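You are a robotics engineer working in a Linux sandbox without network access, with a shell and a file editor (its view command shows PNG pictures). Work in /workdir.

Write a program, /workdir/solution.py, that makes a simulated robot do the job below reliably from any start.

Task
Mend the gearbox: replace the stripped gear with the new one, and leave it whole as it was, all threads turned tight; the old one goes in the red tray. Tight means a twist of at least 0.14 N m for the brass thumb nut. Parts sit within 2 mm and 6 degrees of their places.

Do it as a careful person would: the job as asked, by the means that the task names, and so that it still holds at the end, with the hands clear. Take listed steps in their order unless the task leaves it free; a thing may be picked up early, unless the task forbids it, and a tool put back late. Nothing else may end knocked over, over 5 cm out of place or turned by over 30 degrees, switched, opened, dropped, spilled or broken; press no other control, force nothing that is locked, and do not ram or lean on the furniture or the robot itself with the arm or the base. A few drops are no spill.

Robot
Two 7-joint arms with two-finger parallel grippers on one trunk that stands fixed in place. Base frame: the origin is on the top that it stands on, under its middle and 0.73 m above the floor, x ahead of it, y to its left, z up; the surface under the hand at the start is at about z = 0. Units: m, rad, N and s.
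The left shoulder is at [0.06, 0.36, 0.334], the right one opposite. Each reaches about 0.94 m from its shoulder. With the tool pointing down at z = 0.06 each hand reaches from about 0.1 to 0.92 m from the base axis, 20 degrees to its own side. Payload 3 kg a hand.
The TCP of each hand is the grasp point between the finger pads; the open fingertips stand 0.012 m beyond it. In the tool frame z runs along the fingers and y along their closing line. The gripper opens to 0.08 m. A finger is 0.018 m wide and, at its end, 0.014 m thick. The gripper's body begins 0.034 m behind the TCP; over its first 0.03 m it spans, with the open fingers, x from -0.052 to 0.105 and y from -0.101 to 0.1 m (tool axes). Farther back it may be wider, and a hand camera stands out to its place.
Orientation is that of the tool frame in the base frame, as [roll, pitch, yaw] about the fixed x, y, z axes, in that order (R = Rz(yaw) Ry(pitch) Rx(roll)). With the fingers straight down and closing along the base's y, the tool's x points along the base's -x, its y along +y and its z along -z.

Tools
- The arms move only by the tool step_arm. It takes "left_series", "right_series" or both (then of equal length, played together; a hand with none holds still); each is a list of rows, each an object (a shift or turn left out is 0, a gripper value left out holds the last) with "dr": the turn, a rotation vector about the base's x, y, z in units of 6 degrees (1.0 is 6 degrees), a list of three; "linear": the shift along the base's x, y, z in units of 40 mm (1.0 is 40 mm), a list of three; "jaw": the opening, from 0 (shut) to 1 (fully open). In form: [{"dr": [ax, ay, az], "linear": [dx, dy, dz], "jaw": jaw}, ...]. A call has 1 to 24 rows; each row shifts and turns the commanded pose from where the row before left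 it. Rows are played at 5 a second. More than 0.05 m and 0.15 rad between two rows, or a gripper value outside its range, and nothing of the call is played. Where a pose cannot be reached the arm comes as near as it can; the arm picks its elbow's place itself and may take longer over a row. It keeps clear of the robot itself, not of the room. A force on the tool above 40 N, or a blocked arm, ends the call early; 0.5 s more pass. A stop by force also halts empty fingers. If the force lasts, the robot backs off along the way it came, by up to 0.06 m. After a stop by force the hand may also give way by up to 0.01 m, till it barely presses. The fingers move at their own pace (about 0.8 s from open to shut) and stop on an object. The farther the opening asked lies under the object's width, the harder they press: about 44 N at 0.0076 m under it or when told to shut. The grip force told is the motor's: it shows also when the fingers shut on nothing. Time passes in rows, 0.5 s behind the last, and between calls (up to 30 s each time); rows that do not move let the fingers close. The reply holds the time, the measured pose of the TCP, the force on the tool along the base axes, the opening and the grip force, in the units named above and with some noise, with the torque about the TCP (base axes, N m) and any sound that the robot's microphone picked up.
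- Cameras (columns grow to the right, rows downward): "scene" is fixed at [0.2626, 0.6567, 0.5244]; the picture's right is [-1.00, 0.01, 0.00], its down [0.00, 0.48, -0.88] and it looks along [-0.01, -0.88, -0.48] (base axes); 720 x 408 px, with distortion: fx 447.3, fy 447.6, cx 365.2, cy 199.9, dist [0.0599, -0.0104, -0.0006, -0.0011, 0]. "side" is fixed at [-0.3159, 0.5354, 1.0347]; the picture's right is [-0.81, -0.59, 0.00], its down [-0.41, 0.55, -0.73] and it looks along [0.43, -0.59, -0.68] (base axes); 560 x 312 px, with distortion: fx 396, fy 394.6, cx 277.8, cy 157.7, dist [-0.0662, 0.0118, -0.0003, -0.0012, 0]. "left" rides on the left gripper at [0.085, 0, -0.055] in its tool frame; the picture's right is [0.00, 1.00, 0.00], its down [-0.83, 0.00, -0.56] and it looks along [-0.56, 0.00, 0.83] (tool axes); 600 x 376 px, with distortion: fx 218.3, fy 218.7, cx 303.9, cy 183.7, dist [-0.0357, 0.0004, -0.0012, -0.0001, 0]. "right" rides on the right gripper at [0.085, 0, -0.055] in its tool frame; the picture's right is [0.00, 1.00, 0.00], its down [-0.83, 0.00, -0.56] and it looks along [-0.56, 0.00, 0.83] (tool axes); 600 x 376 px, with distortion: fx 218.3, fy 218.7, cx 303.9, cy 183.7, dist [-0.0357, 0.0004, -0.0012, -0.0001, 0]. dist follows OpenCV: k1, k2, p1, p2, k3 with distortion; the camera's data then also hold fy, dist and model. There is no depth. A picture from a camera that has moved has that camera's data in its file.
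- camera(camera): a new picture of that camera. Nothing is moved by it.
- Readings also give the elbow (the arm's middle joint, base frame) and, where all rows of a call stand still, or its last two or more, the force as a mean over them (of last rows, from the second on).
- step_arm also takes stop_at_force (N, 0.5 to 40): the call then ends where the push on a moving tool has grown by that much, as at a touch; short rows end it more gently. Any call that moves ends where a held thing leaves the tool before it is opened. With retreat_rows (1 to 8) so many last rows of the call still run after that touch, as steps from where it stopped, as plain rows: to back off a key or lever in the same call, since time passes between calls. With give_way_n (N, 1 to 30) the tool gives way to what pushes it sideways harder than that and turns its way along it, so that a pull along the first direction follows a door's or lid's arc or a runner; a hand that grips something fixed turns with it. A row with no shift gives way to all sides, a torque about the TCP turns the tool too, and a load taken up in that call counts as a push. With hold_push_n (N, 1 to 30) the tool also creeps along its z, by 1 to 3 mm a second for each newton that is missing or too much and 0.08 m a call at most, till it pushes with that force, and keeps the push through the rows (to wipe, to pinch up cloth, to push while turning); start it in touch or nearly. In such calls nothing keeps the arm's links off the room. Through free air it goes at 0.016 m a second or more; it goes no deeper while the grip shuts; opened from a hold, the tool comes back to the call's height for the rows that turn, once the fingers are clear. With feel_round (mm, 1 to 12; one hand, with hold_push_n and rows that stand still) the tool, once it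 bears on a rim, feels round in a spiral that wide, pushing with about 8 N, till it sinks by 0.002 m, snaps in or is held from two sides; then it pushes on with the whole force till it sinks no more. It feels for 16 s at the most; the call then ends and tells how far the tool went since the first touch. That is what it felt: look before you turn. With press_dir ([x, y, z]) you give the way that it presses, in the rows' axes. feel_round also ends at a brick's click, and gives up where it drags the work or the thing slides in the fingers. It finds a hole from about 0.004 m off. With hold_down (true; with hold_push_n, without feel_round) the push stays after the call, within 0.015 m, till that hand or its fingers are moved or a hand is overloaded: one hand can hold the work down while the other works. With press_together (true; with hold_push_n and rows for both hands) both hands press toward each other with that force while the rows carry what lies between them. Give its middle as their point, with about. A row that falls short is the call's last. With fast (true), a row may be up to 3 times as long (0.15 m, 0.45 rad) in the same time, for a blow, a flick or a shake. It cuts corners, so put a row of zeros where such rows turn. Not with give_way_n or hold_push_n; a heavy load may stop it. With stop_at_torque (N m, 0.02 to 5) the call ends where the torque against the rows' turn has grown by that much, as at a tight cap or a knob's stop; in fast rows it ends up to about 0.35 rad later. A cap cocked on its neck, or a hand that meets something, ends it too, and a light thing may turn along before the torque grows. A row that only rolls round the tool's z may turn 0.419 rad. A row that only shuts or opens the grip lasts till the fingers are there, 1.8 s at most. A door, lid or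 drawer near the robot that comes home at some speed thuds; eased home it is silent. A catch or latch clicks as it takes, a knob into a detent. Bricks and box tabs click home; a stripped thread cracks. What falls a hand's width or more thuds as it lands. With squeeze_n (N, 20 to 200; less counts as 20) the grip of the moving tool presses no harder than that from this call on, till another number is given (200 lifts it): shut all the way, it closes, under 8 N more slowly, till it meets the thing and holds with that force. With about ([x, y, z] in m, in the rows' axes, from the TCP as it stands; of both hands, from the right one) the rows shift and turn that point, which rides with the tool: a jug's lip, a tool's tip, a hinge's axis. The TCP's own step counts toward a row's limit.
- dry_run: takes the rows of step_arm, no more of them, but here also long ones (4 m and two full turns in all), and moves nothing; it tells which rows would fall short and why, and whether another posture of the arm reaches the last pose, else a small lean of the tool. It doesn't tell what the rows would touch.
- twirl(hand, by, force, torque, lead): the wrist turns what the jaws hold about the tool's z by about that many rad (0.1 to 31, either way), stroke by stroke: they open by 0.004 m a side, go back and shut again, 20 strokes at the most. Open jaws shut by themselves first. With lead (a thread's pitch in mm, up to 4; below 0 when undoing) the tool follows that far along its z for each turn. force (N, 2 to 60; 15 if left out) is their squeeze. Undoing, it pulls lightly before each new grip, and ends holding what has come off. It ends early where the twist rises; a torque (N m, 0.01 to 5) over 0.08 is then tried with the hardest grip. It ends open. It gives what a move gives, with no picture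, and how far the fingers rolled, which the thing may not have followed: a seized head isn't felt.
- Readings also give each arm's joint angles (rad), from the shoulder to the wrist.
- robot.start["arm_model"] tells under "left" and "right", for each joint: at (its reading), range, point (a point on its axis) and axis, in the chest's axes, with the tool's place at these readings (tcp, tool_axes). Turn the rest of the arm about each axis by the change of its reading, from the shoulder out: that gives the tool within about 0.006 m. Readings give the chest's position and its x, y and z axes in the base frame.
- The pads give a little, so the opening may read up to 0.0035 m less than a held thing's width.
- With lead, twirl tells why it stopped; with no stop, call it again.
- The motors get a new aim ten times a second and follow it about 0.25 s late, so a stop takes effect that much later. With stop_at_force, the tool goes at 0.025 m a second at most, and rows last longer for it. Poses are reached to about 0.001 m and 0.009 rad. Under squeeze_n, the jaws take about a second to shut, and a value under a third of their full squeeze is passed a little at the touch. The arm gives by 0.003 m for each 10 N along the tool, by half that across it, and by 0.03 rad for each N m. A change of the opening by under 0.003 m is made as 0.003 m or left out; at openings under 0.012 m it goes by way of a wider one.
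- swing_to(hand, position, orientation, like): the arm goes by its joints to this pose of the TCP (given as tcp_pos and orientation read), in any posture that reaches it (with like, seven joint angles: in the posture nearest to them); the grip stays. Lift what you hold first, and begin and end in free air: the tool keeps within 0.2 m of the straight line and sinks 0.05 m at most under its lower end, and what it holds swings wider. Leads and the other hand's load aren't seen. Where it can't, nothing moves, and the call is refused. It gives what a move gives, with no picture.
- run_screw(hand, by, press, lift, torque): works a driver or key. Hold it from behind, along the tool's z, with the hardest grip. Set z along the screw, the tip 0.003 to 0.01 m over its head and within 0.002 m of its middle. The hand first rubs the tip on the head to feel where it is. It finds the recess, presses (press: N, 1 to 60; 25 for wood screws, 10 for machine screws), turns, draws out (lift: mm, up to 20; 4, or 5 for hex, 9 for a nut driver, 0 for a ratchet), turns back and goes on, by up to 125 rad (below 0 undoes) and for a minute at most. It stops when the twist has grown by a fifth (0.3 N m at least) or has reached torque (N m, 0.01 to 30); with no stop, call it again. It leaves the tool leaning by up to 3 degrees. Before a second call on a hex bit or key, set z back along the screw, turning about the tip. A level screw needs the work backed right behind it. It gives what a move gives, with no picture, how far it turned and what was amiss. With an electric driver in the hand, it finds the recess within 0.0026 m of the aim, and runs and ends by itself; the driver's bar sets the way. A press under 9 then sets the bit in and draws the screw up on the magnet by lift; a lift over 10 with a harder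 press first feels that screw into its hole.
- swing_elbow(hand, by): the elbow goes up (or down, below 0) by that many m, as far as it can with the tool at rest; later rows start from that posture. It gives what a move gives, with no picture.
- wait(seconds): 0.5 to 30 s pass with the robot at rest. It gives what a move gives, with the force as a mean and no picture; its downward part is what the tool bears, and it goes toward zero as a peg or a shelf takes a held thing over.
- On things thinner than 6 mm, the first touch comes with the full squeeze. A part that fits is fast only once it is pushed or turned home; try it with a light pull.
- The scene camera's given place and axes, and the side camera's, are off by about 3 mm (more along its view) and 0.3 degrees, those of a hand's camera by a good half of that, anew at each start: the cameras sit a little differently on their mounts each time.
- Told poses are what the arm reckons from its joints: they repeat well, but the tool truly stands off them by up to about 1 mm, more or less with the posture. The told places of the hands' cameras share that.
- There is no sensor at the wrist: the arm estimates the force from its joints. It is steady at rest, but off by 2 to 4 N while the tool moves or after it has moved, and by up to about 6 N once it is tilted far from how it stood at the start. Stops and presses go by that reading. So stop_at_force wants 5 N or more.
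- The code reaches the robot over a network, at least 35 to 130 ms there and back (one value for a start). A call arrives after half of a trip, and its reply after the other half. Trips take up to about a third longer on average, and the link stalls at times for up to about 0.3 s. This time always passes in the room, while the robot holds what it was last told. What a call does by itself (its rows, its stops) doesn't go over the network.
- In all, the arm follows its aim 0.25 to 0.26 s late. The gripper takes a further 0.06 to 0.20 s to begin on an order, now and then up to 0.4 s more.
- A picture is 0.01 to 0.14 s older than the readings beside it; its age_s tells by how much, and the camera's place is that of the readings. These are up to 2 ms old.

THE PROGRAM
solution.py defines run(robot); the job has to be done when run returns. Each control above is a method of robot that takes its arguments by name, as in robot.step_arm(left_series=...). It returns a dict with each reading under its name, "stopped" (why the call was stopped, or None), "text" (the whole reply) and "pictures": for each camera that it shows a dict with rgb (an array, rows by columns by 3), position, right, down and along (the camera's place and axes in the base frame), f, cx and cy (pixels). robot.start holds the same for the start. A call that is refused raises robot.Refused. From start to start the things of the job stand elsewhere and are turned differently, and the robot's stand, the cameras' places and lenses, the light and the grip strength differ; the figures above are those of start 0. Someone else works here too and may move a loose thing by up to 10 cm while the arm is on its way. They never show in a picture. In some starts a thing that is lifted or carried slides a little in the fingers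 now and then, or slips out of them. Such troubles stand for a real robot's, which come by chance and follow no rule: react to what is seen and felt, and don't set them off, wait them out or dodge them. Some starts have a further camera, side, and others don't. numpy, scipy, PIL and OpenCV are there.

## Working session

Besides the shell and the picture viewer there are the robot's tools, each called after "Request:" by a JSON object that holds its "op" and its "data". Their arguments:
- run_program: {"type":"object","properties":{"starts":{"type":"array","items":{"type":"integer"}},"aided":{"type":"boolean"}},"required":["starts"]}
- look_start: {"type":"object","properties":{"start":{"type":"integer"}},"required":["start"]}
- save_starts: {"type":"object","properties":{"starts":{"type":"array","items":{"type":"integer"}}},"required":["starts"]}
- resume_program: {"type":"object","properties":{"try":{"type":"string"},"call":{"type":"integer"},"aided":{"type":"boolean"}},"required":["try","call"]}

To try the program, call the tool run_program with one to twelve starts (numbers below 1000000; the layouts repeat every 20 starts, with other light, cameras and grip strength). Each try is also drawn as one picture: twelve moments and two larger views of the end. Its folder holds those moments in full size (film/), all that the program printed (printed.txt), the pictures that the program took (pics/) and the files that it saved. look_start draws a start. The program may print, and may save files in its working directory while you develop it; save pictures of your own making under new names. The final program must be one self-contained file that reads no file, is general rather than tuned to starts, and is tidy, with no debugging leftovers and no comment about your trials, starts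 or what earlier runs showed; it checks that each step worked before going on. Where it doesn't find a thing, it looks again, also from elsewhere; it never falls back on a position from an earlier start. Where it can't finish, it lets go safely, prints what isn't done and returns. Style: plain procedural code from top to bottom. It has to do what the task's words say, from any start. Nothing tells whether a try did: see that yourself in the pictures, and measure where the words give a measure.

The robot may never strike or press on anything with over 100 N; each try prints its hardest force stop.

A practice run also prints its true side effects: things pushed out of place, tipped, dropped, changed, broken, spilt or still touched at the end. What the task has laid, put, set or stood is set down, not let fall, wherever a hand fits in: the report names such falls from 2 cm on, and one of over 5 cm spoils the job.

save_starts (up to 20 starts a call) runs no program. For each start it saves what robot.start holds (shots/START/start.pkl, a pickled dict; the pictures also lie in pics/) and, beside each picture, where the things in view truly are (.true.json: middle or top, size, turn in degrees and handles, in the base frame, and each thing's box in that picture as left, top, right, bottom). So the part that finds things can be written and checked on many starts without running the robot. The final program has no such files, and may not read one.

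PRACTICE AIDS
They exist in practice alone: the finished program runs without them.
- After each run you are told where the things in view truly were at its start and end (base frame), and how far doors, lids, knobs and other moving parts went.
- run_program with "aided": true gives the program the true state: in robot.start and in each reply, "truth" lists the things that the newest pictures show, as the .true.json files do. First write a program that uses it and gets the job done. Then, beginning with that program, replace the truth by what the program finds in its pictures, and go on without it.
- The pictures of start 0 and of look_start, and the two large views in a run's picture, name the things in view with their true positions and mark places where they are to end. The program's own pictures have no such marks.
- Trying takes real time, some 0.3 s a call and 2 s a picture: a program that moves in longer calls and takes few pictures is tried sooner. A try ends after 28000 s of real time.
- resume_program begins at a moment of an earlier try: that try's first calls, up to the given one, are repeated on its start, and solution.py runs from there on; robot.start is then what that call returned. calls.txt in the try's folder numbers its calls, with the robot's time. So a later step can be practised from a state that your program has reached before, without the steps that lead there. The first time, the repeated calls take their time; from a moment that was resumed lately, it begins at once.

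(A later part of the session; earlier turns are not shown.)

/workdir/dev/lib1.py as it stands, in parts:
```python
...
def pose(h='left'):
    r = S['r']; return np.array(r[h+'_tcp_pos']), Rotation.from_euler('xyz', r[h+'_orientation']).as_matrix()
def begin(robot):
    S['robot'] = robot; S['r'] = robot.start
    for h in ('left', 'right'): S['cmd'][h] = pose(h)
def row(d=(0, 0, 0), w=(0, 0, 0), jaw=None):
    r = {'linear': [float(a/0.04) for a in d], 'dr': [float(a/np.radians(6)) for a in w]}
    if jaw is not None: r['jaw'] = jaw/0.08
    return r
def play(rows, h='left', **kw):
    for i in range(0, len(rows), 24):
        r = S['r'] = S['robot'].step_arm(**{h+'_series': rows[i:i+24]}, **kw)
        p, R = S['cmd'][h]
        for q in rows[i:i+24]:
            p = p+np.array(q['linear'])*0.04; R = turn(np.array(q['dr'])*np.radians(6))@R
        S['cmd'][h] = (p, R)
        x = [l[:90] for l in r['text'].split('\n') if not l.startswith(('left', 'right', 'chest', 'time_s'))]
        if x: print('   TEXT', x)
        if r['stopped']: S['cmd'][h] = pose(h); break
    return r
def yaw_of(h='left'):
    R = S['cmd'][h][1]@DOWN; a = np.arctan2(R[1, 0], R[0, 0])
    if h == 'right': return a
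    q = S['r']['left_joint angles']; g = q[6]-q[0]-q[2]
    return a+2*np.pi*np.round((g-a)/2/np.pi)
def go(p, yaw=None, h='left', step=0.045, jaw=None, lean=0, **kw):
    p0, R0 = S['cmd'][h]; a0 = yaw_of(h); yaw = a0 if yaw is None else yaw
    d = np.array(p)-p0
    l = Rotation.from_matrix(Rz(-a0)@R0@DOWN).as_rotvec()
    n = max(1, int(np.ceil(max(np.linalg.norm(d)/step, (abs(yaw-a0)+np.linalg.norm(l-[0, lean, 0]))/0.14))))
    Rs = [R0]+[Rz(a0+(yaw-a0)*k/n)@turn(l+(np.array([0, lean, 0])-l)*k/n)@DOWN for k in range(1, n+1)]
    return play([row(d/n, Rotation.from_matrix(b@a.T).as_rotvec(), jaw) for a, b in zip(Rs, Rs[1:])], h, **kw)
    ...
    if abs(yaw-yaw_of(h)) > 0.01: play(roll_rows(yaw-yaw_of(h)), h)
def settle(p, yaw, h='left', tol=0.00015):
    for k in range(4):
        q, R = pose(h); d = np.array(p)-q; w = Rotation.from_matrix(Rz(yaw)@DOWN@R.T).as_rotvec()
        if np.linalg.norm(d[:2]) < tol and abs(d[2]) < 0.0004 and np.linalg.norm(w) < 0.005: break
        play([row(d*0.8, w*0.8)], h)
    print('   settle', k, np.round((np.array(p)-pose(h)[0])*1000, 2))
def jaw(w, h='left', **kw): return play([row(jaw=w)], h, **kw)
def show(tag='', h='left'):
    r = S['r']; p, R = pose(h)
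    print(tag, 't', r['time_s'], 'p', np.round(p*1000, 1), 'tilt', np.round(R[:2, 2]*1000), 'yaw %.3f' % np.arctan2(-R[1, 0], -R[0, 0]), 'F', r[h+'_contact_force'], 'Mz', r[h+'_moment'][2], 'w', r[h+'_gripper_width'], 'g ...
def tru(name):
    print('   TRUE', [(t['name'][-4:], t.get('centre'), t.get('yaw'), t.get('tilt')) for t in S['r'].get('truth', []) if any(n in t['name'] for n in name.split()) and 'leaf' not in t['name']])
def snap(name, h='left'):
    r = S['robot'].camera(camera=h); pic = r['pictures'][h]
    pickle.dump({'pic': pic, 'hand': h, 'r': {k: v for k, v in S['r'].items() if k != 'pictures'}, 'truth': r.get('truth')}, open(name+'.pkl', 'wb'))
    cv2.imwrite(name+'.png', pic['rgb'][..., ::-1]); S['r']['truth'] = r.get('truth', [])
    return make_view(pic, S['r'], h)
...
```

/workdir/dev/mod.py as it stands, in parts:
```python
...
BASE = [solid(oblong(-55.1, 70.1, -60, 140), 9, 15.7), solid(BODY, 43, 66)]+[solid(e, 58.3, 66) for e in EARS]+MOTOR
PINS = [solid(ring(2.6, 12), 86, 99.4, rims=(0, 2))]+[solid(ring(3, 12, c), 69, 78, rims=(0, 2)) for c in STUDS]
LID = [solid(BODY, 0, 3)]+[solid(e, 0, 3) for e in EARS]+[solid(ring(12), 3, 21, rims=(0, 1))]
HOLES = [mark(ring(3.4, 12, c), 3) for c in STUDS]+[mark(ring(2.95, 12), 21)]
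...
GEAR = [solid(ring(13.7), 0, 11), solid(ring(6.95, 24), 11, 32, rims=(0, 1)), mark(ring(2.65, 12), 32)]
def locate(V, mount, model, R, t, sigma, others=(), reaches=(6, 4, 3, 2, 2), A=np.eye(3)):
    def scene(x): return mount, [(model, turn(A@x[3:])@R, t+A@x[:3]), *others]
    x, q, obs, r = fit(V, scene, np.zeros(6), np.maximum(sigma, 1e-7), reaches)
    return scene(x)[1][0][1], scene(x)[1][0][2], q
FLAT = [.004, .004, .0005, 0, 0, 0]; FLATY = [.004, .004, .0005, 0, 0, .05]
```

Request:
{"op": "run_program", "data": {"starts": [0]}}

```text
start 0: the program ran to its end; ended at 70 s after 167 calls; force stops 0; side effects: none; picture: runs/011_start0/film.png
truly, at the start (base frame, m): gear middle [0.239, -0.315, 0.025], turned 171.0 degrees; gearbox lid middle [0.263, -0.114, 0.076], turned -90.0 degrees; brass thumb nut middle [0.309, -0.091, 0.076], turned -90.0 degrees; brass thumb nut middle [0.217, -0.143, 0.076], turned -90.0 degrees; swing knob middle [0.253, -0.103, 0.104], turned -90.0 degrees; scrap top [0.263, 0.152, 0.013], turned -90.0 degrees; gearbox leaflet middle [0.476, -0.083, 0.133], turned -90.0 degrees; yellow t-shirt middle [0.479, -0.503, 0.035], its own corners (two of the hem, then the upper outer ends) [[0.56, -0.507, 0.002], [0.484, -0.526, 0.001], [0.463, -0.405, 0.001], [0.54, -0.576, 0.003]], the middle of its top edge [0.388, -0.45, 0.002], 17% lying open; motor on its stand middle [0.26, -0.049, 0.061], turned -90.0 degrees
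truly, at the end (base frame, m): gear middle [0.239, -0.315, 0.025], turned 171.0 degrees; gearbox lid middle [0.263, -0.114, 0.076], turned -90.0 degrees; brass thumb nut middle [0.309, -0.091, 0.076], turned -90.0 degrees; brass thumb nut middle [0.217, -0.143, 0.076], turned -90.0 degrees; swing knob middle [0.253, -0.103, 0.104], turned -90.0 degrees; scrap top [0.263, 0.152, 0.013], turned -90.0 degrees; motor on its stand middle [0.26, -0.049, 0.061], turned -90.0 degrees; repair board middle [0.263, -0.108, 0.005], turned -90.0 degrees; gearbox leaflet middle [0.476, -0.083, 0.133], turned -90.0 degrees; red tray middle [0.263, 0.152, 0.02], turned -90.0 degrees
start ([0.4, 0.1, -0.0], [1, 4, -4])
still ([0.6, 0.0, -0.0], [1, 4, 1])
still ([0.6, 0.0, 0.1], [1, 4, 1])
still ([0.6, 0.0, -0.0], [1, 4, 1])
axis 0 [0.3, 1.1, 0.7, 0.4, 0.1, 0.4, 0.7, 1.0, 0.4, 0.8, 1.1, 1.4]
axis 1 [-0.1, -0.4, 0.0, -0.3, -0.6, -0.3, 0.0, 0.3, 0.0, 0.3, 0.0, 0.4]
axis 2 [-0.1, 0.4, -0.1, -0.3, 0.7, 0.8, -0.2, 0.3, 0.6, -0.3, 0.2, 0.4]
down ([0.7, 0.1, 0.3], [1, 4, 1])
down ([0.8, -0.1, -0.0], [1, 4, 1])
down ([0.8, 0.3, -0.2], [1, 4, 1])
down ([0.8, 0.0, 0.2], [1, 4, 1])
down ([0.9, 0.1, 0.3], [1, 4, 1])
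down ([0.9, 0.0, -0.1], [1, 4, 1])
up ([0.5, 0.0, 0.2], [1, 4, 1])
down ([0.4, 0.0, 0.6], [1, 4, 1])
up ([0.1, -0.2, 0.8], [-2, 4, 1])
down ([0.8, 0.0, 0.0], [1, 4, 1])
jaw ([0.8, 0.0, -0.2], [2, 3, -1])
jaw ([0.8, 0.0, -0.3], [2, 3, -1])
jaw ([0.8, 0.0, -0.4], [2, 3, -1])
roll ([0.4, 0.5, 0.1], [-2, -5, 10])
roll ([0.3, -0.5, -0.2], [1, -2, -6])
roll ([0.8, -0.1, -0.2], [2, 0, 4])
roll ([0.9, 0.0, -0.5], [1, 1, -6])
leans -.3 -.6 -.9 for yaws -90 -120 -150 -180 -210
(0.208, -0.357) ['MMM', 'MMM', '...', '..S', '.SS']
(0.18, -0.36) ['MMM', 'MMM', 'MMM', 'M..', 'MSS']
(0.17, -0.3) ['MMM', 'MMM', 'M..', 'MMM', 'MMS']
(0.2, -0.41) ['MMM', 'MMM', 'M..', '.SS', 'MSS']
(0.13, -0.24) ['M..', 'M..', 'M..', 'MMM', 'MMM']
(0.1, -0.2) ['...', '...', '...', 'MMM', 'MMM']
(0.3, -0.42) ['...', '...', 'S.S', 'SSS', 'SSS']
```

```bash
cd /workdir; python3 - <<'E'
s=open('dev/lib1.py').read()
a=s.index('def settle');b=s.index('def jaw(')
s=s[:a]+'''def settle(p, yaw=None, h='left', tol=0.0003):
    for k in range(6):
        d = np.array(p)-pose(h)[0]
        if np.linalg.norm(d[:2]) < tol and abs(d[2]) < 0.0008: break
        play([row(d*0.7)], h)
    return k
'''+s[b:]
s=s.replace("x = [l[:90]","x = [l[:45]")
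open('dev/lib1.py','w').write(s)
E
cat > dev/e10.py <<'E'
def inhand(name, mount, model, R, t, yaw=0):
    v = snap(name); R2, t2, q = locate([v], mount, model, R, t, [.002, .001, .002, .01, .05, yaw], A=v['tool'])
    print('  inhand', name, np.round((t2-v['tcp'])@v['tool']*1000, 2), 'was', np.round((t-v['tcp'])@v['tool']*1000, 2), 'tilt', np.round(R2[:2, 2]*1000), 'yaw %.4f' % R2[1, 0], 'q %.2f' % q)
    return (t2-v['tcp']), R2
def trial(P, z0, z1, tag):
    go([*P, z0], step=0.01); settle([*P, z0])
    r = go([*P, z1], step=0.002, stop_at_force=6); p = pose()[0]
    print(tag, 'stop' if r['stopped'] else 'free', 'err', np.round((p[:2]-P)*1000, 1), 'z %.1f' % (p[2]*1000), r['left_contact_force'])
    go([*P, z0], step=0.005)
def run(robot):
    begin(robot); np.set_printoptions(suppress=True)
    mount = np.array([-0.48, 1.44, -3.35, 0.5, 4.6, -1.0])*1e-3
    K = np.array([.2532, -.1025]); Y = np.radians(-150)
    G = np.array([.208, -.357]); go([0.26, -0.32, 0.13], Y, lean=-0.3, jaw=0.03); go([*(G+[0.012, 0.007]), 0.085], Y, lean=-0.3)
    v = snap('a2'); R, t, q = locate([v], mount, GEAR, I3, np.r_[G, 0.009], FLAT); print('gear', np.round(t*1000, 2), q)
    go([*t[:2], 0.038], step=0.02, lean=-0.3); settle([*t[:2], 0.038])
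    jaw(0, squeeze_n=40); show('new'); go([0.22, -0.35, 0.075], lean=-0.3); G = np.array([0.26, -0.33]); go([*G, 0.075], lean=-0.3); go([*G, 0.042], lean=-0.3)
    go([*G, 0.03], step=0.002, stop_at_force=5, lean=-0.3); jaw(0.03); go([*G, 0.08]); tru('gear')
    v = snap('a2'); R, t, q = locate([v], mount, GEAR, I3, np.r_[G, 0.009], FLAT); print('gear', np.round(t*1000, 2), q)
    go([*t[:2], 0.039], step=0.02); settle([*t[:2], 0.039]); o = t-pose()[0]; inhand('a3', mount, GEAR, I3, t)
    jaw(0); show('new'); go([*t[:2], 0.14]); go([*K, 0.14]); o, _ = inhand('a4', mount, GEAR, I3, pose()[0]+o)
    v = snap('a5'); Rb, tb, q = locate([v], mount, BASE+PINS, I3, np.r_[K, 0], FLATY); print('box', np.round(tb*1000, 2), Rb[1, 0], q)
    for d in [(0, 0), (0.001, 0), (0, 0.001), (0.0017, 0), (0, -0.0017), (-0.0025, 0)]:
        trial(tb[:2]-o[:2]+d, 0.134, 0.118, f'gear {d}')
    o, _ = inhand('a6', mount, GEAR, I3, pose()[0]+o); P = tb[:2]-o[:2]
    go([*P, 0.134]); settle([*P, 0.134]); go([*P, 0.075], step=0.003, stop_at_force=6); show('seat'); tru('gear'); snap('a7')
    jaw(0.03); go([*P, 0.14]); tru('gear motor'); snap('a8')
    L = np.array([.2189, -.2364]); go([*L, 0.14], -1.57, jaw=0.04); go([*L, 0.07])
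    v = snap('b0'); R, t, q = locate([v], mount, LID+HOLES, I3, np.r_[L, 0.009], FLATY); print('lid', np.round(t*1000, 2), R[1, 0], q)
    go([*t[:2], 0.028], step=0.02); settle([*t[:2], 0.028]); o = t-pose()[0]; jaw(0); show('lid')
    go([*t[:2], 0.125]); go([*K, 0.125]); o, R = inhand('b1', mount, LID+HOLES, R, pose()[0]+o, 0.03)
    v = snap('b2'); Rb, tb, q = locate([v], mount, BASE+PINS, Rb, tb, FLATY, others=[(LID, R, pose()[0]+o)]); print('box', np.round(tb*1000, 2), Rb[1, 0], q)
    Y = yaw_of()+Rb[1, 0]-R[1, 0]; go([*K, 0.125], Y)
    for d, a in [((0, 0), 0), ((0.001, 0), 0), ((0, 0.0017), 0), ((-0.0025, 0), 0), ((0, 0), 0.015), ((0, 0), -0.03), ((0, 0), 0.05)]:
        go([*K, 0.122], Y+a); trial(tb[:2]-o[:2]+d, 0.122, 0.087, f'lid {d} {a}')
    o, R = inhand('b3', mount, LID+HOLES, R, pose()[0]+o, 0.03); P = tb[:2]-o[:2]
    go([*P, 0.122], yaw_of()+Rb[1, 0]-R[1, 0]); settle([*P, 0.122]); go([*P, 0.08], step=0.003, stop_at_force=6); show('seat'); jaw(0.04); go([*P, 0.14]); tru('gear motor'); snap('b4')
E
cat dev/vis0.py dev/mod.py dev/lib1.py dev/e10.py > solution.py; tail -1 runs/010_start0/calls.txt
```

```text
268 328.3 s camera
```

```bash
cd /workdir; ls; ls dev runs; cat dev/lib1.py; cat dev/e10.py
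```

```text
crop.py
dev
mont.py
pics
runs
shots
solution.py
start0
tab.py
dev:
e1.py
e10.py
e2.py
e3.py
e4.py
e5.py
e6.py
e7.py
e8.py
e9.py
lib0.py
lib1.py
mod.py
t1.py
t2.py
t3.py
vis0.py

runs:
002_start1
003_start0
004_start0
005_start0
006_start0
007_start0
008_start0
008_start6
008_start9
009_start0
010_start0
011_start0
DOWN = np.diag([-1.0, 1.0, -1.0]); I3 = np.eye(3)
S = {'cmd': {}}
def Ry(a): return turn([0, a, 0])
def pose(h='left'):
    r = S['r']; return np.array(r[h+'_tcp_pos']), Rotation.from_euler('xyz', r[h+'_orientation']).as_matrix()
def begin(robot):
    S['robot'] = robot; S['r'] = robot.start
    for h in ('left', 'right'): S['cmd'][h] = pose(h)
def row(d=(0, 0, 0), w=(0, 0, 0), jaw=None):
    r = {'linear': [float(a/0.04) for a in d], 'dr': [float(a/np.radians(6)) for a in w]}
    if jaw is not None: r['jaw'] = jaw/0.08
    return r
def play(rows, h='left', **kw):
    for i in range(0, len(rows), 24):
        r = S['r'] = S['robot'].step_arm(**{h+'_series': rows[i:i+24]}, **kw)
        p, R = S['cmd'][h]
        for q in rows[i:i+24]:
            p = p+np.array(q['linear'])*0.04; R = turn(np.array(q['dr'])*np.radians(6))@R
        S['cmd'][h] = (p, R)
        x = [l[:45] for l in r['text'].split('\n') if not l.startswith(('left', 'right', 'chest', 'time_s'))]
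        if x: print('   TEXT', x)
        if r['stopped']: S['cmd'][h] = pose(h); break
    return r
def yaw_of(h='left'):
    R = S['cmd'][h][1]@DOWN; a = np.arctan2(R[1, 0], R[0, 0])
    if h == 'right': return a
    q = S['r']['left_joint angles']; g = q[6]-q[0]-q[2]
    return a+2*np.pi*np.round((g-a)/2/np.pi)
def go(p, yaw=None, h='left', step=0.045, jaw=None, lean=0, **kw):
    p0, R0 = S['cmd'][h]; a0 = yaw_of(h); yaw = a0 if yaw is None else yaw
    d = np.array(p)-p0
    l = Rotation.from_matrix(Rz(-a0)@R0@DOWN).as_rotvec()
    n = max(1, int(np.ceil(max(np.linalg.norm(d)/step, (abs(yaw-a0)+np.linalg.norm(l-[0, lean, 0]))/0.14))))
    Rs = [R0]+[Rz(a0+(yaw-a0)*k/n)@turn(l+(np.array([0, lean, 0])-l)*k/n)@DOWN for k in range(1, n+1)]
    return play([row(d/n, Rotation.from_matrix(b@a.T).as_rotvec(), jaw) for a, b in zip(Rs, Rs[1:])], h, **kw)
def roll_rows(a, dz=0):
    n = int(np.ceil(abs(a)/0.418)); return [row((0, 0, dz/n), (0, 0, a/n))]*n
def roll_to(yaw, h='left'):
    if abs(yaw-yaw_of(h)) > 0.01: play(roll_rows(yaw-yaw_of(h)), h)
def settle(p, yaw=None, h='left', tol=0.0003):
    for k in range(6):
        d = np.array(p)-pose(h)[0]
        if np.linalg.norm(d[:2]) < tol and abs(d[2]) < 0.0008: break
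        play([row(d*0.7)], h)
    return k
def jaw(w, h='left', **kw): return play([row(jaw=w)], h, **kw)
def show(tag='', h='left'):
    r = S['r']; p, R = pose(h)
    print(tag, 't', r['time_s'], 'p', np.round(p*1000, 1), 'tilt', np.round(R[:2, 2]*1000), 'yaw %.3f' % np.arctan2(-R[1, 0], -R[0, 0]), 'F', r[h+'_contact_force'], 'Mz', r[h+'_moment'][2], 'w', r[h+'_gripper_width'], 'g', r[h+'_finger_force'])
def tru(name):
    print('   TRUE', [(t['name'][-4:], t.get('centre'), t.get('yaw'), t.get('tilt')) for t in S['r'].get('truth', []) if any(n in t['name'] for n in name.split()) and 'leaf' not in t['name']])
def snap(name, h='left'):
    r = S['robot'].camera(camera=h); pic = r['pictures'][h]
    pickle.dump({'pic': pic, 'hand': h, 'r': {k: v for k, v in S['r'].items() if k != 'pictures'}, 'truth': r.get('truth')}, open(name+'.pkl', 'wb'))
    cv2.imwrite(name+'.png', pic['rgb'][..., ::-1]); S['r']['truth'] = r.get('truth', [])
    return make_view(pic, S['r'], h)
def put(xy, z, yaw):
    go([*pose()[0][:2], 0.14]); roll_to(yaw); go([*xy, 0.14], yaw); go([*xy, z+0.004], step=0.03)
    go([*xy, z-0.01], step=0.002, stop_at_force=5); show('down')
    jaw(0.036); go([*xy, 0.14])
def inhand(name, mount, model, R, t, yaw=0):
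    v = snap(name); R2, t2, q = locate([v], mount, model, R, t, [.002, .001, .002, .01, .05, yaw], A=v['tool'])
    print('  inhand', name, np.round((t2-v['tcp'])@v['tool']*1000, 2), 'was', np.round((t-v['tcp'])@v['tool']*1000, 2), 'tilt', np.round(R2[:2, 2]*1000), 'yaw %.4f' % R2[1, 0], 'q %.2f' % q)
    return (t2-v['tcp']), R2
def trial(P, z0, z1, tag):
    go([*P, z0], step=0.01); settle([*P, z0])
    r = go([*P, z1], step=0.002, stop_at_force=6); p = pose()[0]
    print(tag, 'stop' if r['stopped'] else 'free', 'err', np.round((p[:2]-P)*1000, 1), 'z %.1f' % (p[2]*1000), r['left_contact_force'])
    go([*P, z0], step=0.005)
def run(robot):
    begin(robot); np.set_printoptions(suppress=True)
    mount = np.array([-0.48, 1.44, -3.35, 0.5, 4.6, -1.0])*1e-3
    K = np.array([.2532, -.1025]); Y = np.radians(-150)
    G = np.array([.208, -.357]); go([0.26, -0.32, 0.13], Y, lean=-0.3, jaw=0.03); go([*(G+[0.012, 0.007]), 0.085], Y, lean=-0.3)
    v = snap('a2'); R, t, q = locate([v], mount, GEAR, I3, np.r_[G, 0.009], FLAT); print('gear', np.round(t*1000, 2), q)
    go([*t[:2], 0.038], step=0.02, lean=-0.3); settle([*t[:2], 0.038])
    jaw(0, squeeze_n=40); show('new'); go([0.22, -0.35, 0.075], lean=-0.3); G = np.array([0.26, -0.33]); go([*G, 0.075], lean=-0.3); go([*G, 0.042], lean=-0.3)
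    go([*G, 0.03], step=0.002, stop_at_force=5, lean=-0.3); jaw(0.03); go([*G, 0.08]); tru('gear')
    v = snap('a2'); R, t, q = locate([v], mount, GEAR, I3, np.r_[G, 0.009], FLAT); print('gear', np.round(t*1000, 2), q)
    go([*t[:2], 0.039], step=0.02); settle([*t[:2], 0.039]); o = t-pose()[0]; inhand('a3', mount, GEAR, I3, t)
    jaw(0); show('new'); go([*t[:2], 0.14]); go([*K, 0.14]); o, _ = inhand('a4', mount, GEAR, I3, pose()[0]+o)
    v = snap('a5'); Rb, tb, q = locate([v], mount, BASE+PINS, I3, np.r_[K, 0], FLATY); print('box', np.round(tb*1000, 2), Rb[1, 0], q)
    for d in [(0, 0), (0.001, 0), (0, 0.001), (0.0017, 0), (0, -0.0017), (-0.0025, 0)]:
        trial(tb[:2]-o[:2]+d, 0.134, 0.118, f'gear {d}')
    o, _ = inhand('a6', mount, GEAR, I3, pose()[0]+o); P = tb[:2]-o[:2]
    go([*P, 0.134]); settle([*P, 0.134]); go([*P, 0.075], step=0.003, stop_at_force=6); show('seat'); tru('gear'); snap('a7')
    jaw(0.03); go([*P, 0.14]); tru('gear motor'); snap('a8')
    L = np.array([.2189, -.2364]); go([*L, 0.14], -1.57, jaw=0.04); go([*L, 0.07])
    v = snap('b0'); R, t, q = locate([v], mount, LID+HOLES, I3, np.r_[L, 0.009], FLATY); print('lid', np.round(t*1000, 2), R[1, 0], q)
    go([*t[:2], 0.028], step=0.02); settle([*t[:2], 0.028]); o = t-pose()[0]; jaw(0); show('lid')
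    go([*t[:2], 0.125]); go([*K, 0.125]); o, R = inhand('b1', mount, LID+HOLES, R, pose()[0]+o, 0.03)
    v = snap('b2'); Rb, tb, q = locate([v], mount, BASE+PINS, Rb, tb, FLATY, others=[(LID, R, pose()[0]+o)]); print('box', np.round(tb*1000, 2), Rb[1, 0], q)
    Y = yaw_of()+Rb[1, 0]-R[1, 0]; go([*K, 0.125], Y)
    for d, a in [((0, 0), 0), ((0.001, 0), 0), ((0, 0.0017), 0), ((-0.0025, 0), 0), ((0, 0), 0.015), ((0, 0), -0.03), ((0, 0), 0.05)]:
        go([*K, 0.122], Y+a); trial(tb[:2]-o[:2]+d, 0.122, 0.087, f'lid {d} {a}')
    o, R = inhand('b3', mount, LID+HOLES, R, pose()[0]+o, 0.03); P = tb[:2]-o[:2]
    go([*P, 0.122], yaw_of()+Rb[1, 0]-R[1, 0]); settle([*P, 0.122]); go([*P, 0.08], step=0.003, stop_at_force=6); show('seat'); jaw(0.04); go([*P, 0.14]); tru('gear motor'); snap('b4')
```

```bash
cd /workdir; cat dev/vis0.py dev/mod.py; cat dev/e7.py
```

```text
import numpy as np, cv2, pickle
from scipy.spatial.transform import Rotation
from scipy.ndimage import uniform_filter1d
MM = 0.001
def turn(v): return Rotation.from_rotvec(v).as_matrix()
def Rz(a): return turn([0, 0, a])
def unit(v): return v/np.maximum(np.linalg.norm(v, axis=-1, keepdims=True), 1e-12)
def ring(r, n=32, at=(0, 0)):
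    a = np.arange(n)*2*np.pi/n
    return np.column_stack([np.cos(a), np.sin(a)])*r+at
def oblong(x0, x1, y0, y1, r=0.0):
    if not r: return np.array([[x1, y1], [x0, y1], [x0, y0], [x1, y0]], float)
    cs = oblong(x0+r, x1-r, y0+r, y1-r)
    return np.array([c+r*np.array([np.cos(a), np.sin(a)]) for k, c in enumerate(cs) for a in (k+np.linspace(0, 1, 5))*np.pi/2])
def solid(low, z0, z1, high=None, rims=(1, 1), sides=True):
    high = low if high is None else high
    A = np.column_stack([low, np.full(len(low), z0)])*MM; B = np.column_stack([high, np.full(len(low), z1)])*MM
    A2, B2 = np.roll(A, -1, 0), np.roll(B, -1, 0)
    N = unit(np.cross(A2-A, B-A)); up = np.array([0, 0, 1.0])
    E = []
    for k in range(len(A)):
        for a, b, m, use, inward in ((A[k], A2[k], -up, rims[0], up), (B[k], B2[k], up, rims[1], -up), (A[k], B[k], N[k-1], sides, 0*up)):
            if not use: continue
            n = max(1, round(np.linalg.norm(b-a)/0.002))
            sharp = use == 1 and N[k]@m < 0.8
            for s in (np.arange(n)+0.5)/n:
                p = a+s*(b-a)
                E.append(np.r_[p, unit(b-a), N[k], m, p+0.0003*N[k]+0.0002*inward, sharp])
    return dict(N=np.vstack([N, up, -up]), d=np.r_[(N*A).sum(1), z1*MM, -z0*MM], E=np.array(E).reshape(-1, 16), V=np.vstack([A, B]))
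def load(f):
    D = pickle.load(open(f, 'rb')); return make_view(D['pic'], D['r'], D.get('hand', 'left'))
def make_view(pic, r, h):
    rgb = pic['rgb']; img = cv2.GaussianBlur((rgb.astype(np.float32)/255)**GAM, (0, 0), 0.6)
    R = Rotation.from_matrix(np.column_stack([pic['right'], pic['down'], pic['along']])).as_matrix()
    return dict(rgb=rgb, img=img, R=R, p=np.array(pic['position']), f=np.array([pic['f'], pic['fy']]), c=np.array([pic['cx'], pic['cy']]), dist=np.array(pic['dist']),
                tcp=np.array(r[h+'_tcp_pos']), tool=Rotation.from_euler('xyz', r[h+'_orientation']).as_matrix(), width=r[h+'_gripper_width'])
def eye(v, mount): return v['p']+v['R']@mount[:3], v['R']@turn(mount[3:])
def project(v, P, mount):
    p, R = eye(v, mount); q = (P-p)@R
    z = np.maximum(q[..., 2], 1e-3); x, y = q[..., 0]/z, q[..., 1]/z
    k1, k2, p1, p2, k3 = v['dist']; r2 = np.minimum(x*x+y*y, 4.0); s = 1+r2*(k1+r2*(k2+r2*k3))
    return np.stack([x*s+2*p1*x*y+p2*(r2+2*x*x), y*s+p1*(r2+2*y*y)+2*p2*x*y], -1)*v['f']+v['c']
def blocked(s, P, C):
    a = P@s['N'].T-s['d']; b = s['N']@C-s['d']
    with np.errstate(divide='ignore', invalid='ignore'):
        t = a/(a-b)
    enter = np.where((a > 0) & (b <= 0), t, 0).max(1); leave = np.where((a <= 0) & (b > 0), t, 1).min(1)
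    return ~((a > 0) & (b > 0)).any(1) & (enter < leave)
def fingers(w):
    w = w/MM/2; out = []
    for s in (1, -1):
        box = lambda x, a, b: oblong(-x, x, min(s*a, s*b), max(s*a, s*b))
        out += [solid(box(10, w-0.5, w+16), -9, 13, rims=(0, 0), sides=0), solid(box(12, w+8, w+42), -40, -5, box(10.5, w+1, w+18), rims=(0, 0), sides=0)]
    return out
def outline(v, mount, model, R, t, others=()):
    C = eye(v, mount)[0]; c = (C-t)@R; out = []
    for s in model:
        E = s['E']
        f1 = ((c-E[:, :3])*E[:, 6:9]).sum(1) > 0; f2 = ((c-E[:, :3])*E[:, 9:12]).sum(1) > 0
        E = E[(f1 != f2) | (f1 & f2 & (E[:, 15] > 0))]
        for o in model:
            if o is not s and len(E): E = E[~blocked(o, E[:, 12:15], c)]
        out.append(E)
    E = np.vstack(out)
    for m, Ro, to in [(fingers(v['width']), v['tool'], v['tcp']), *others]:
        for o in m: E = E[~blocked(o, (E[:, 12:15]@R.T+t-to)@Ro, (C-to)@Ro)]
    W = E[:, :3]@R.T+t
    u = project(v, W, mount); d = unit(project(v, W+1e-4*E[:, 3:6]@R.T, mount)-u)
    H, Wd = v['img'].shape[:2]
    ok = (u[:, 0] > 5) & (u[:, 0] < Wd-6) & (u[:, 1] > 5) & (u[:, 1] < 0.87*H)
    return E[ok, :3], u[ok], np.column_stack([-d[ok, 1], d[ok, 0]])
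import os
GAM=1.5
def edges(v, u, n, reach):
    s = np.arange(-reach-3, reach+3.01, 0.5)
    g = 0
    for k in (-1, 0, 1):
        q = (u[:, None]+s[None, :, None]*n[:, None]+k*np.column_stack([n[:, 1], -n[:, 0]])[:, None]).astype(np.float32)
        g = g+cv2.remap(v['img'], q[..., 0], q[..., 1], cv2.INTER_CUBIC, borderMode=cv2.BORDER_REPLICATE)/3
    level = uniform_filter1d(g, 15, axis=1, mode='nearest')+0.01
    d = g[:, 2:]-g[:, :-2]; s = s[1:-1]; i = np.arange(len(u))
    size = lambda d: np.sqrt(d.mean(-1)**2+(2*(d[..., 0]-d[..., 1]))**2+(1.5*(d[..., 2]-d[..., 1]))**2)/GAM
    m = size(d/level[:, 1:-1]); mid = m[:, 4:-4]
    peak = (mid >= m[:, 3:-5]) & (mid > m[:, 5:-3])
    k = np.argmax(peak*np.sqrt(mid)*np.exp(-0.5*(s[4:-4]/reach*1.3)**2), 1); good = peak[i, k]; k = k+4
    m = size(d/level[i, k+1][:, None])
    k = k+np.argmax([m[i, k+j] for j in range(-2, 3)], 0)-2
    a, b, c = m[i, k-1], m[i, k], m[i, k+1]
    off = s[k]+np.clip(0.25*(a-c)/np.minimum(a-2*b+c, -1e-9), -0.5, 0.5)
    return np.where(good, off, 0), good*np.clip((b-0.02)/0.08, 0, 1)
def fit(views, scene, x, sigma, reaches=(6, 4, 3, 2, 2), x_prior=None):
    """scene(x) -> mount, [(model, R, t)]"""
    x = np.array(x, float); x0 = x.copy() if x_prior is None else x_prior; sigma = np.array(sigma)
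    for reach in reaches:
        mount, parts = scene(x); obs = []
        for v in views:
            for k, (m, R, t) in enumerate(parts):
                P, u, n = outline(v, mount, m, R, t, parts[:k]+parts[k+1:])
                if len(P):
                    off, w = edges(v, u, n, reach); obs.append((v, k, P, n, (u*n).sum(1)+off, w))
        def res(x):
            mount, parts = scene(x)
            return np.concatenate([(project(v, P@parts[k][1].T+parts[k][2], mount)*n).sum(1)-e for v, k, P, n, e, w in obs])
        w0 = np.concatenate([o[5] for o in obs]); r0 = res(x)
        J = np.column_stack([(res(x+1e-6*e)-r0)/1e-6 for e in np.eye(len(x))]); dx = 0*x
        for it in range(6):
            r = r0+J@dx; w = w0/(1+(r/(0.25*reach))**2)**(1 if it < 2 else 2)
            dx = np.linalg.solve((J.T*w)@J+np.diag(1/sigma**2), -(J.T*w)@r0-(x-x0)/sigma**2)
        x += dx
    r = r0+J@dx
    return x, np.mean(w0*(np.abs(r) < 0.8)), obs, r
def draw(v, mount, parts, sc=4, box=None):
    im = cv2.resize((255*(v['rgb'][..., ::-1]/255.)**0.7).astype(np.uint8), None, fx=sc, fy=sc, interpolation=cv2.INTER_CUBIC); U = []
    for k, (m, R, t) in enumerate(parts):
        P, u, n = outline(v, mount, m, R, t, parts[:k]+parts[k+1:]); U.append(u)
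        for q in u: cv2.circle(im, tuple(np.round((q+0.5)*sc-0.5).astype(int)), 1, (0, 0, 255), -1)
    if box:
        c = project(v, np.array(box[0]), mount); c = np.clip(c, box[1], np.array([600, 376])-box[1]); a = ((c-box[1])*sc).astype(int)
        im = im[a[1]:a[1]+2*box[1]*sc, a[0]:a[0]+2*box[1]*sc]
    return im[::-1, ::-1].copy()
def ortho(v, mount, c, z, half, res):
    a = np.arange(-half, half, res); X, Y = np.meshgrid(-a, -a, indexing='ij')
    u = project(v, np.dstack([X+c[0], Y+c[1], X*0+z]), mount).astype(np.float32)
    return cv2.remap(v['rgb'][..., ::-1], u[..., 0], u[..., 1], cv2.INTER_CUBIC)
def mark(poly, z):
    A = np.column_stack([poly, np.full(len(poly), z)])*MM; B = np.roll(A, -1, 0); M = (A+B)/2; up = np.tile([0, 0, 1.0], (len(A), 1))
    return dict(N=np.array([[0, 0, 1.0]]), d=np.array([-1.0]), E=np.column_stack([M, unit(B-A), up, up, M+0.0002*up, up[:, 2]]), V=A)
def ear(c, ang, L, r=8):
    a = np.linspace(-np.pi/2, np.pi/2, 11); P = np.vstack([np.column_stack([np.cos(a), np.sin(a)])*r, [[-L, r], [-L, -r]]])
    return P@Rz(ang)[:2, :2].T+c
STUDS = np.array([[56., 12], [-36, -40]])
EARS = [ear(STUDS[0], 0, 22), ear(STUDS[1], np.radians(201.8), 21.5)]; BODY = oblong(-20, 36, -36, 26, 5)
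blind = dict(rims=(0, 0), sides=0)
MOTOR = [solid(oblong(-14, 46, 38, 56), 20, 88, **blind), solid(oblong(-30, 62, 56, 150), 20, 100, **blind), solid(oblong(4, 28, 60, 150), 100, 112, **blind)]
BASE = [solid(oblong(-55.1, 70.1, -60, 140), 9, 15.7), solid(BODY, 43, 66)]+[solid(e, 58.3, 66) for e in EARS]+MOTOR
PINS = [solid(ring(2.6, 12), 86, 99.4, rims=(0, 2))]+[solid(ring(3, 12, c), 69, 78, rims=(0, 2)) for c in STUDS]
LID = [solid(BODY, 0, 3)]+[solid(e, 0, 3) for e in EARS]+[solid(ring(12), 3, 21, rims=(0, 1))]
HOLES = [mark(ring(3.4, 12, c), 3) for c in STUDS]+[mark(ring(2.95, 12), 21)]
NUT = [solid(ring(10.65), 3.8, 14), mark(ring(3.35, 12), 14)]
KNOB = [solid(ring(7.6), 0, 21, rims=(1, 0)), solid(ring(10.2), 21.1, 24.1, rims=(2, 2))]
GEAR = [solid(ring(13.7), 0, 11), solid(ring(6.95, 24), 11, 32, rims=(0, 1)), mark(ring(2.65, 12), 32)]
def locate(V, mount, model, R, t, sigma, others=(), reaches=(6, 4, 3, 2, 2), A=np.eye(3)):
    def scene(x): return mount, [(model, turn(A@x[3:])@R, t+A@x[:3]), *others]
    x, q, obs, r = fit(V, scene, np.zeros(6), np.maximum(sigma, 1e-7), reaches)
    return scene(x)[1][0][1], scene(x)[1][0][2], q
FLAT = [.004, .004, .0005, 0, 0, 0]; FLATY = [.004, .004, .0005, 0, 0, .05]
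NUT = [solid(ring(10.7), 2.5, 14), mark(ring(3, 12), 14)]
KNOB = [solid(ring(7.5), 0, 19, rims=(1, 0)), solid(ring(10.5), 20, 24, rims=(2, 2))]
def run(robot):
    begin(robot); np.set_printoptions(suppress=True)
    y = -0.103; K = np.array([0.253, y])
    go([0.33, -0.36, 0.60], 0, 'right'); go([0.33, -0.05, 0.36], 0); go([*K, 0.2], 0)
    V = []
    for k, (a, z) in enumerate([(0.5, 0.2), (0.5, 0.14), (-1.07, 0.14), (-2.64, 0.14), (-4.21, 0.14), (-2.64, 0.2)]):
        go([*K, z]); roll_to(a); V.append(snap(f'c{k}'))
    def scene(x): return x[:6], [(KNOB, I3, np.r_[x[6:8], 0.091]), (NUT, I3, np.r_[x[8:10], 0.069]), (NUT, I3, np.r_[x[10:12], 0.069])]
    x, q, _, _ = fit(V, scene, [0]*6+[.253, y, .309, y+.012, .217, y-.04], [.002]*3+[.004]*3+[.003]*6, (8, 6, 4, 3, 2, 2, 2))
    print(np.round(x*1000, 2).tolist(), q)
    K, N1, N2 = x[6:8], x[8:10], x[10:12]
    roll_to(-1.57); go([*K, 0.14], jaw=0.036); go([*K, 0.109], step=0.015); settle([*K, 0.109], -1.57); show('knob')
    snap('k0'); jaw(0, squeeze_n=40); show('grip'); go([*K, 0.14], step=0.004); snap('k1')
    put([0.315, -0.21], 0.027, -2.6)
    for k, (N, P) in enumerate([(N2, [0.31, -0.27]), (N1, [0.30, -0.33])]):
        go([*N, 0.14], jaw=0.031); roll_to(-4.5); go([*N, 0.084], step=0.015); settle([*N, 0.084], -4.5); show('at nut'); snap(f'n{k}a')
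        jaw(0); show('grip')
        if k == 0:
            for j in range(6): play([row(w=(0, 0, 0.01 if j < 4 else 0.1))]); show('break')
        for s in range(10):
            a = 0.5-yaw_of(); play(roll_rows(a, a/2/np.pi*0.001)); show(f'stroke {s}'); snap(f'n{k}s{s}'); tru('nut motor')
            if s >= 4:
                z = pose()[0][2]; play([row((0, 0, 0.002))]); show('  pull')
                if pose()[0][2] > z+0.0012: break
                play([row((0, 0, -0.002))])
            play([row(jaw=0.031)]+roll_rows(-5.0)); show('  back'); jaw(0); show('  grip')
        go([*N, 0.11], step=0.005); snap(f'n{k}up')
        put(P, 0.024, -3.14)
    go([*K, 0.14], jaw=0.036); roll_to(-1.57); snap('l0'); go([*K, 0.086], step=0.015); settle([*K, 0.086], -1.57); snap('l1')
    jaw(0); show('lid'); go([*K, 0.125], step=0.004); show('up'); snap('l2'); tru('gear motor')
    put([0.22, -0.235], 0.03, -1.57); tru('gear motor')
    for k, a in enumerate([-1.57, -2.6, -3.7, -4.5]):
        roll_to(a); snap(f'p{k}')
    go([*K, 0.13], jaw=0.08)
    for k, a in enumerate([-4.5, -3.5, -2.5, -1.5, -0.5, 0.5]):
        roll_to(a); snap(f'o{k}')
    tru('gear motor')
    go([K[0]+0.04, K[1], 0.135], 0, lean=0.595); snap('top')
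    go([0.22+0.04, -0.235, 0.10], 0, lean=0.595); snap('lidtop')
    go([*K, 0.14], 0)
```

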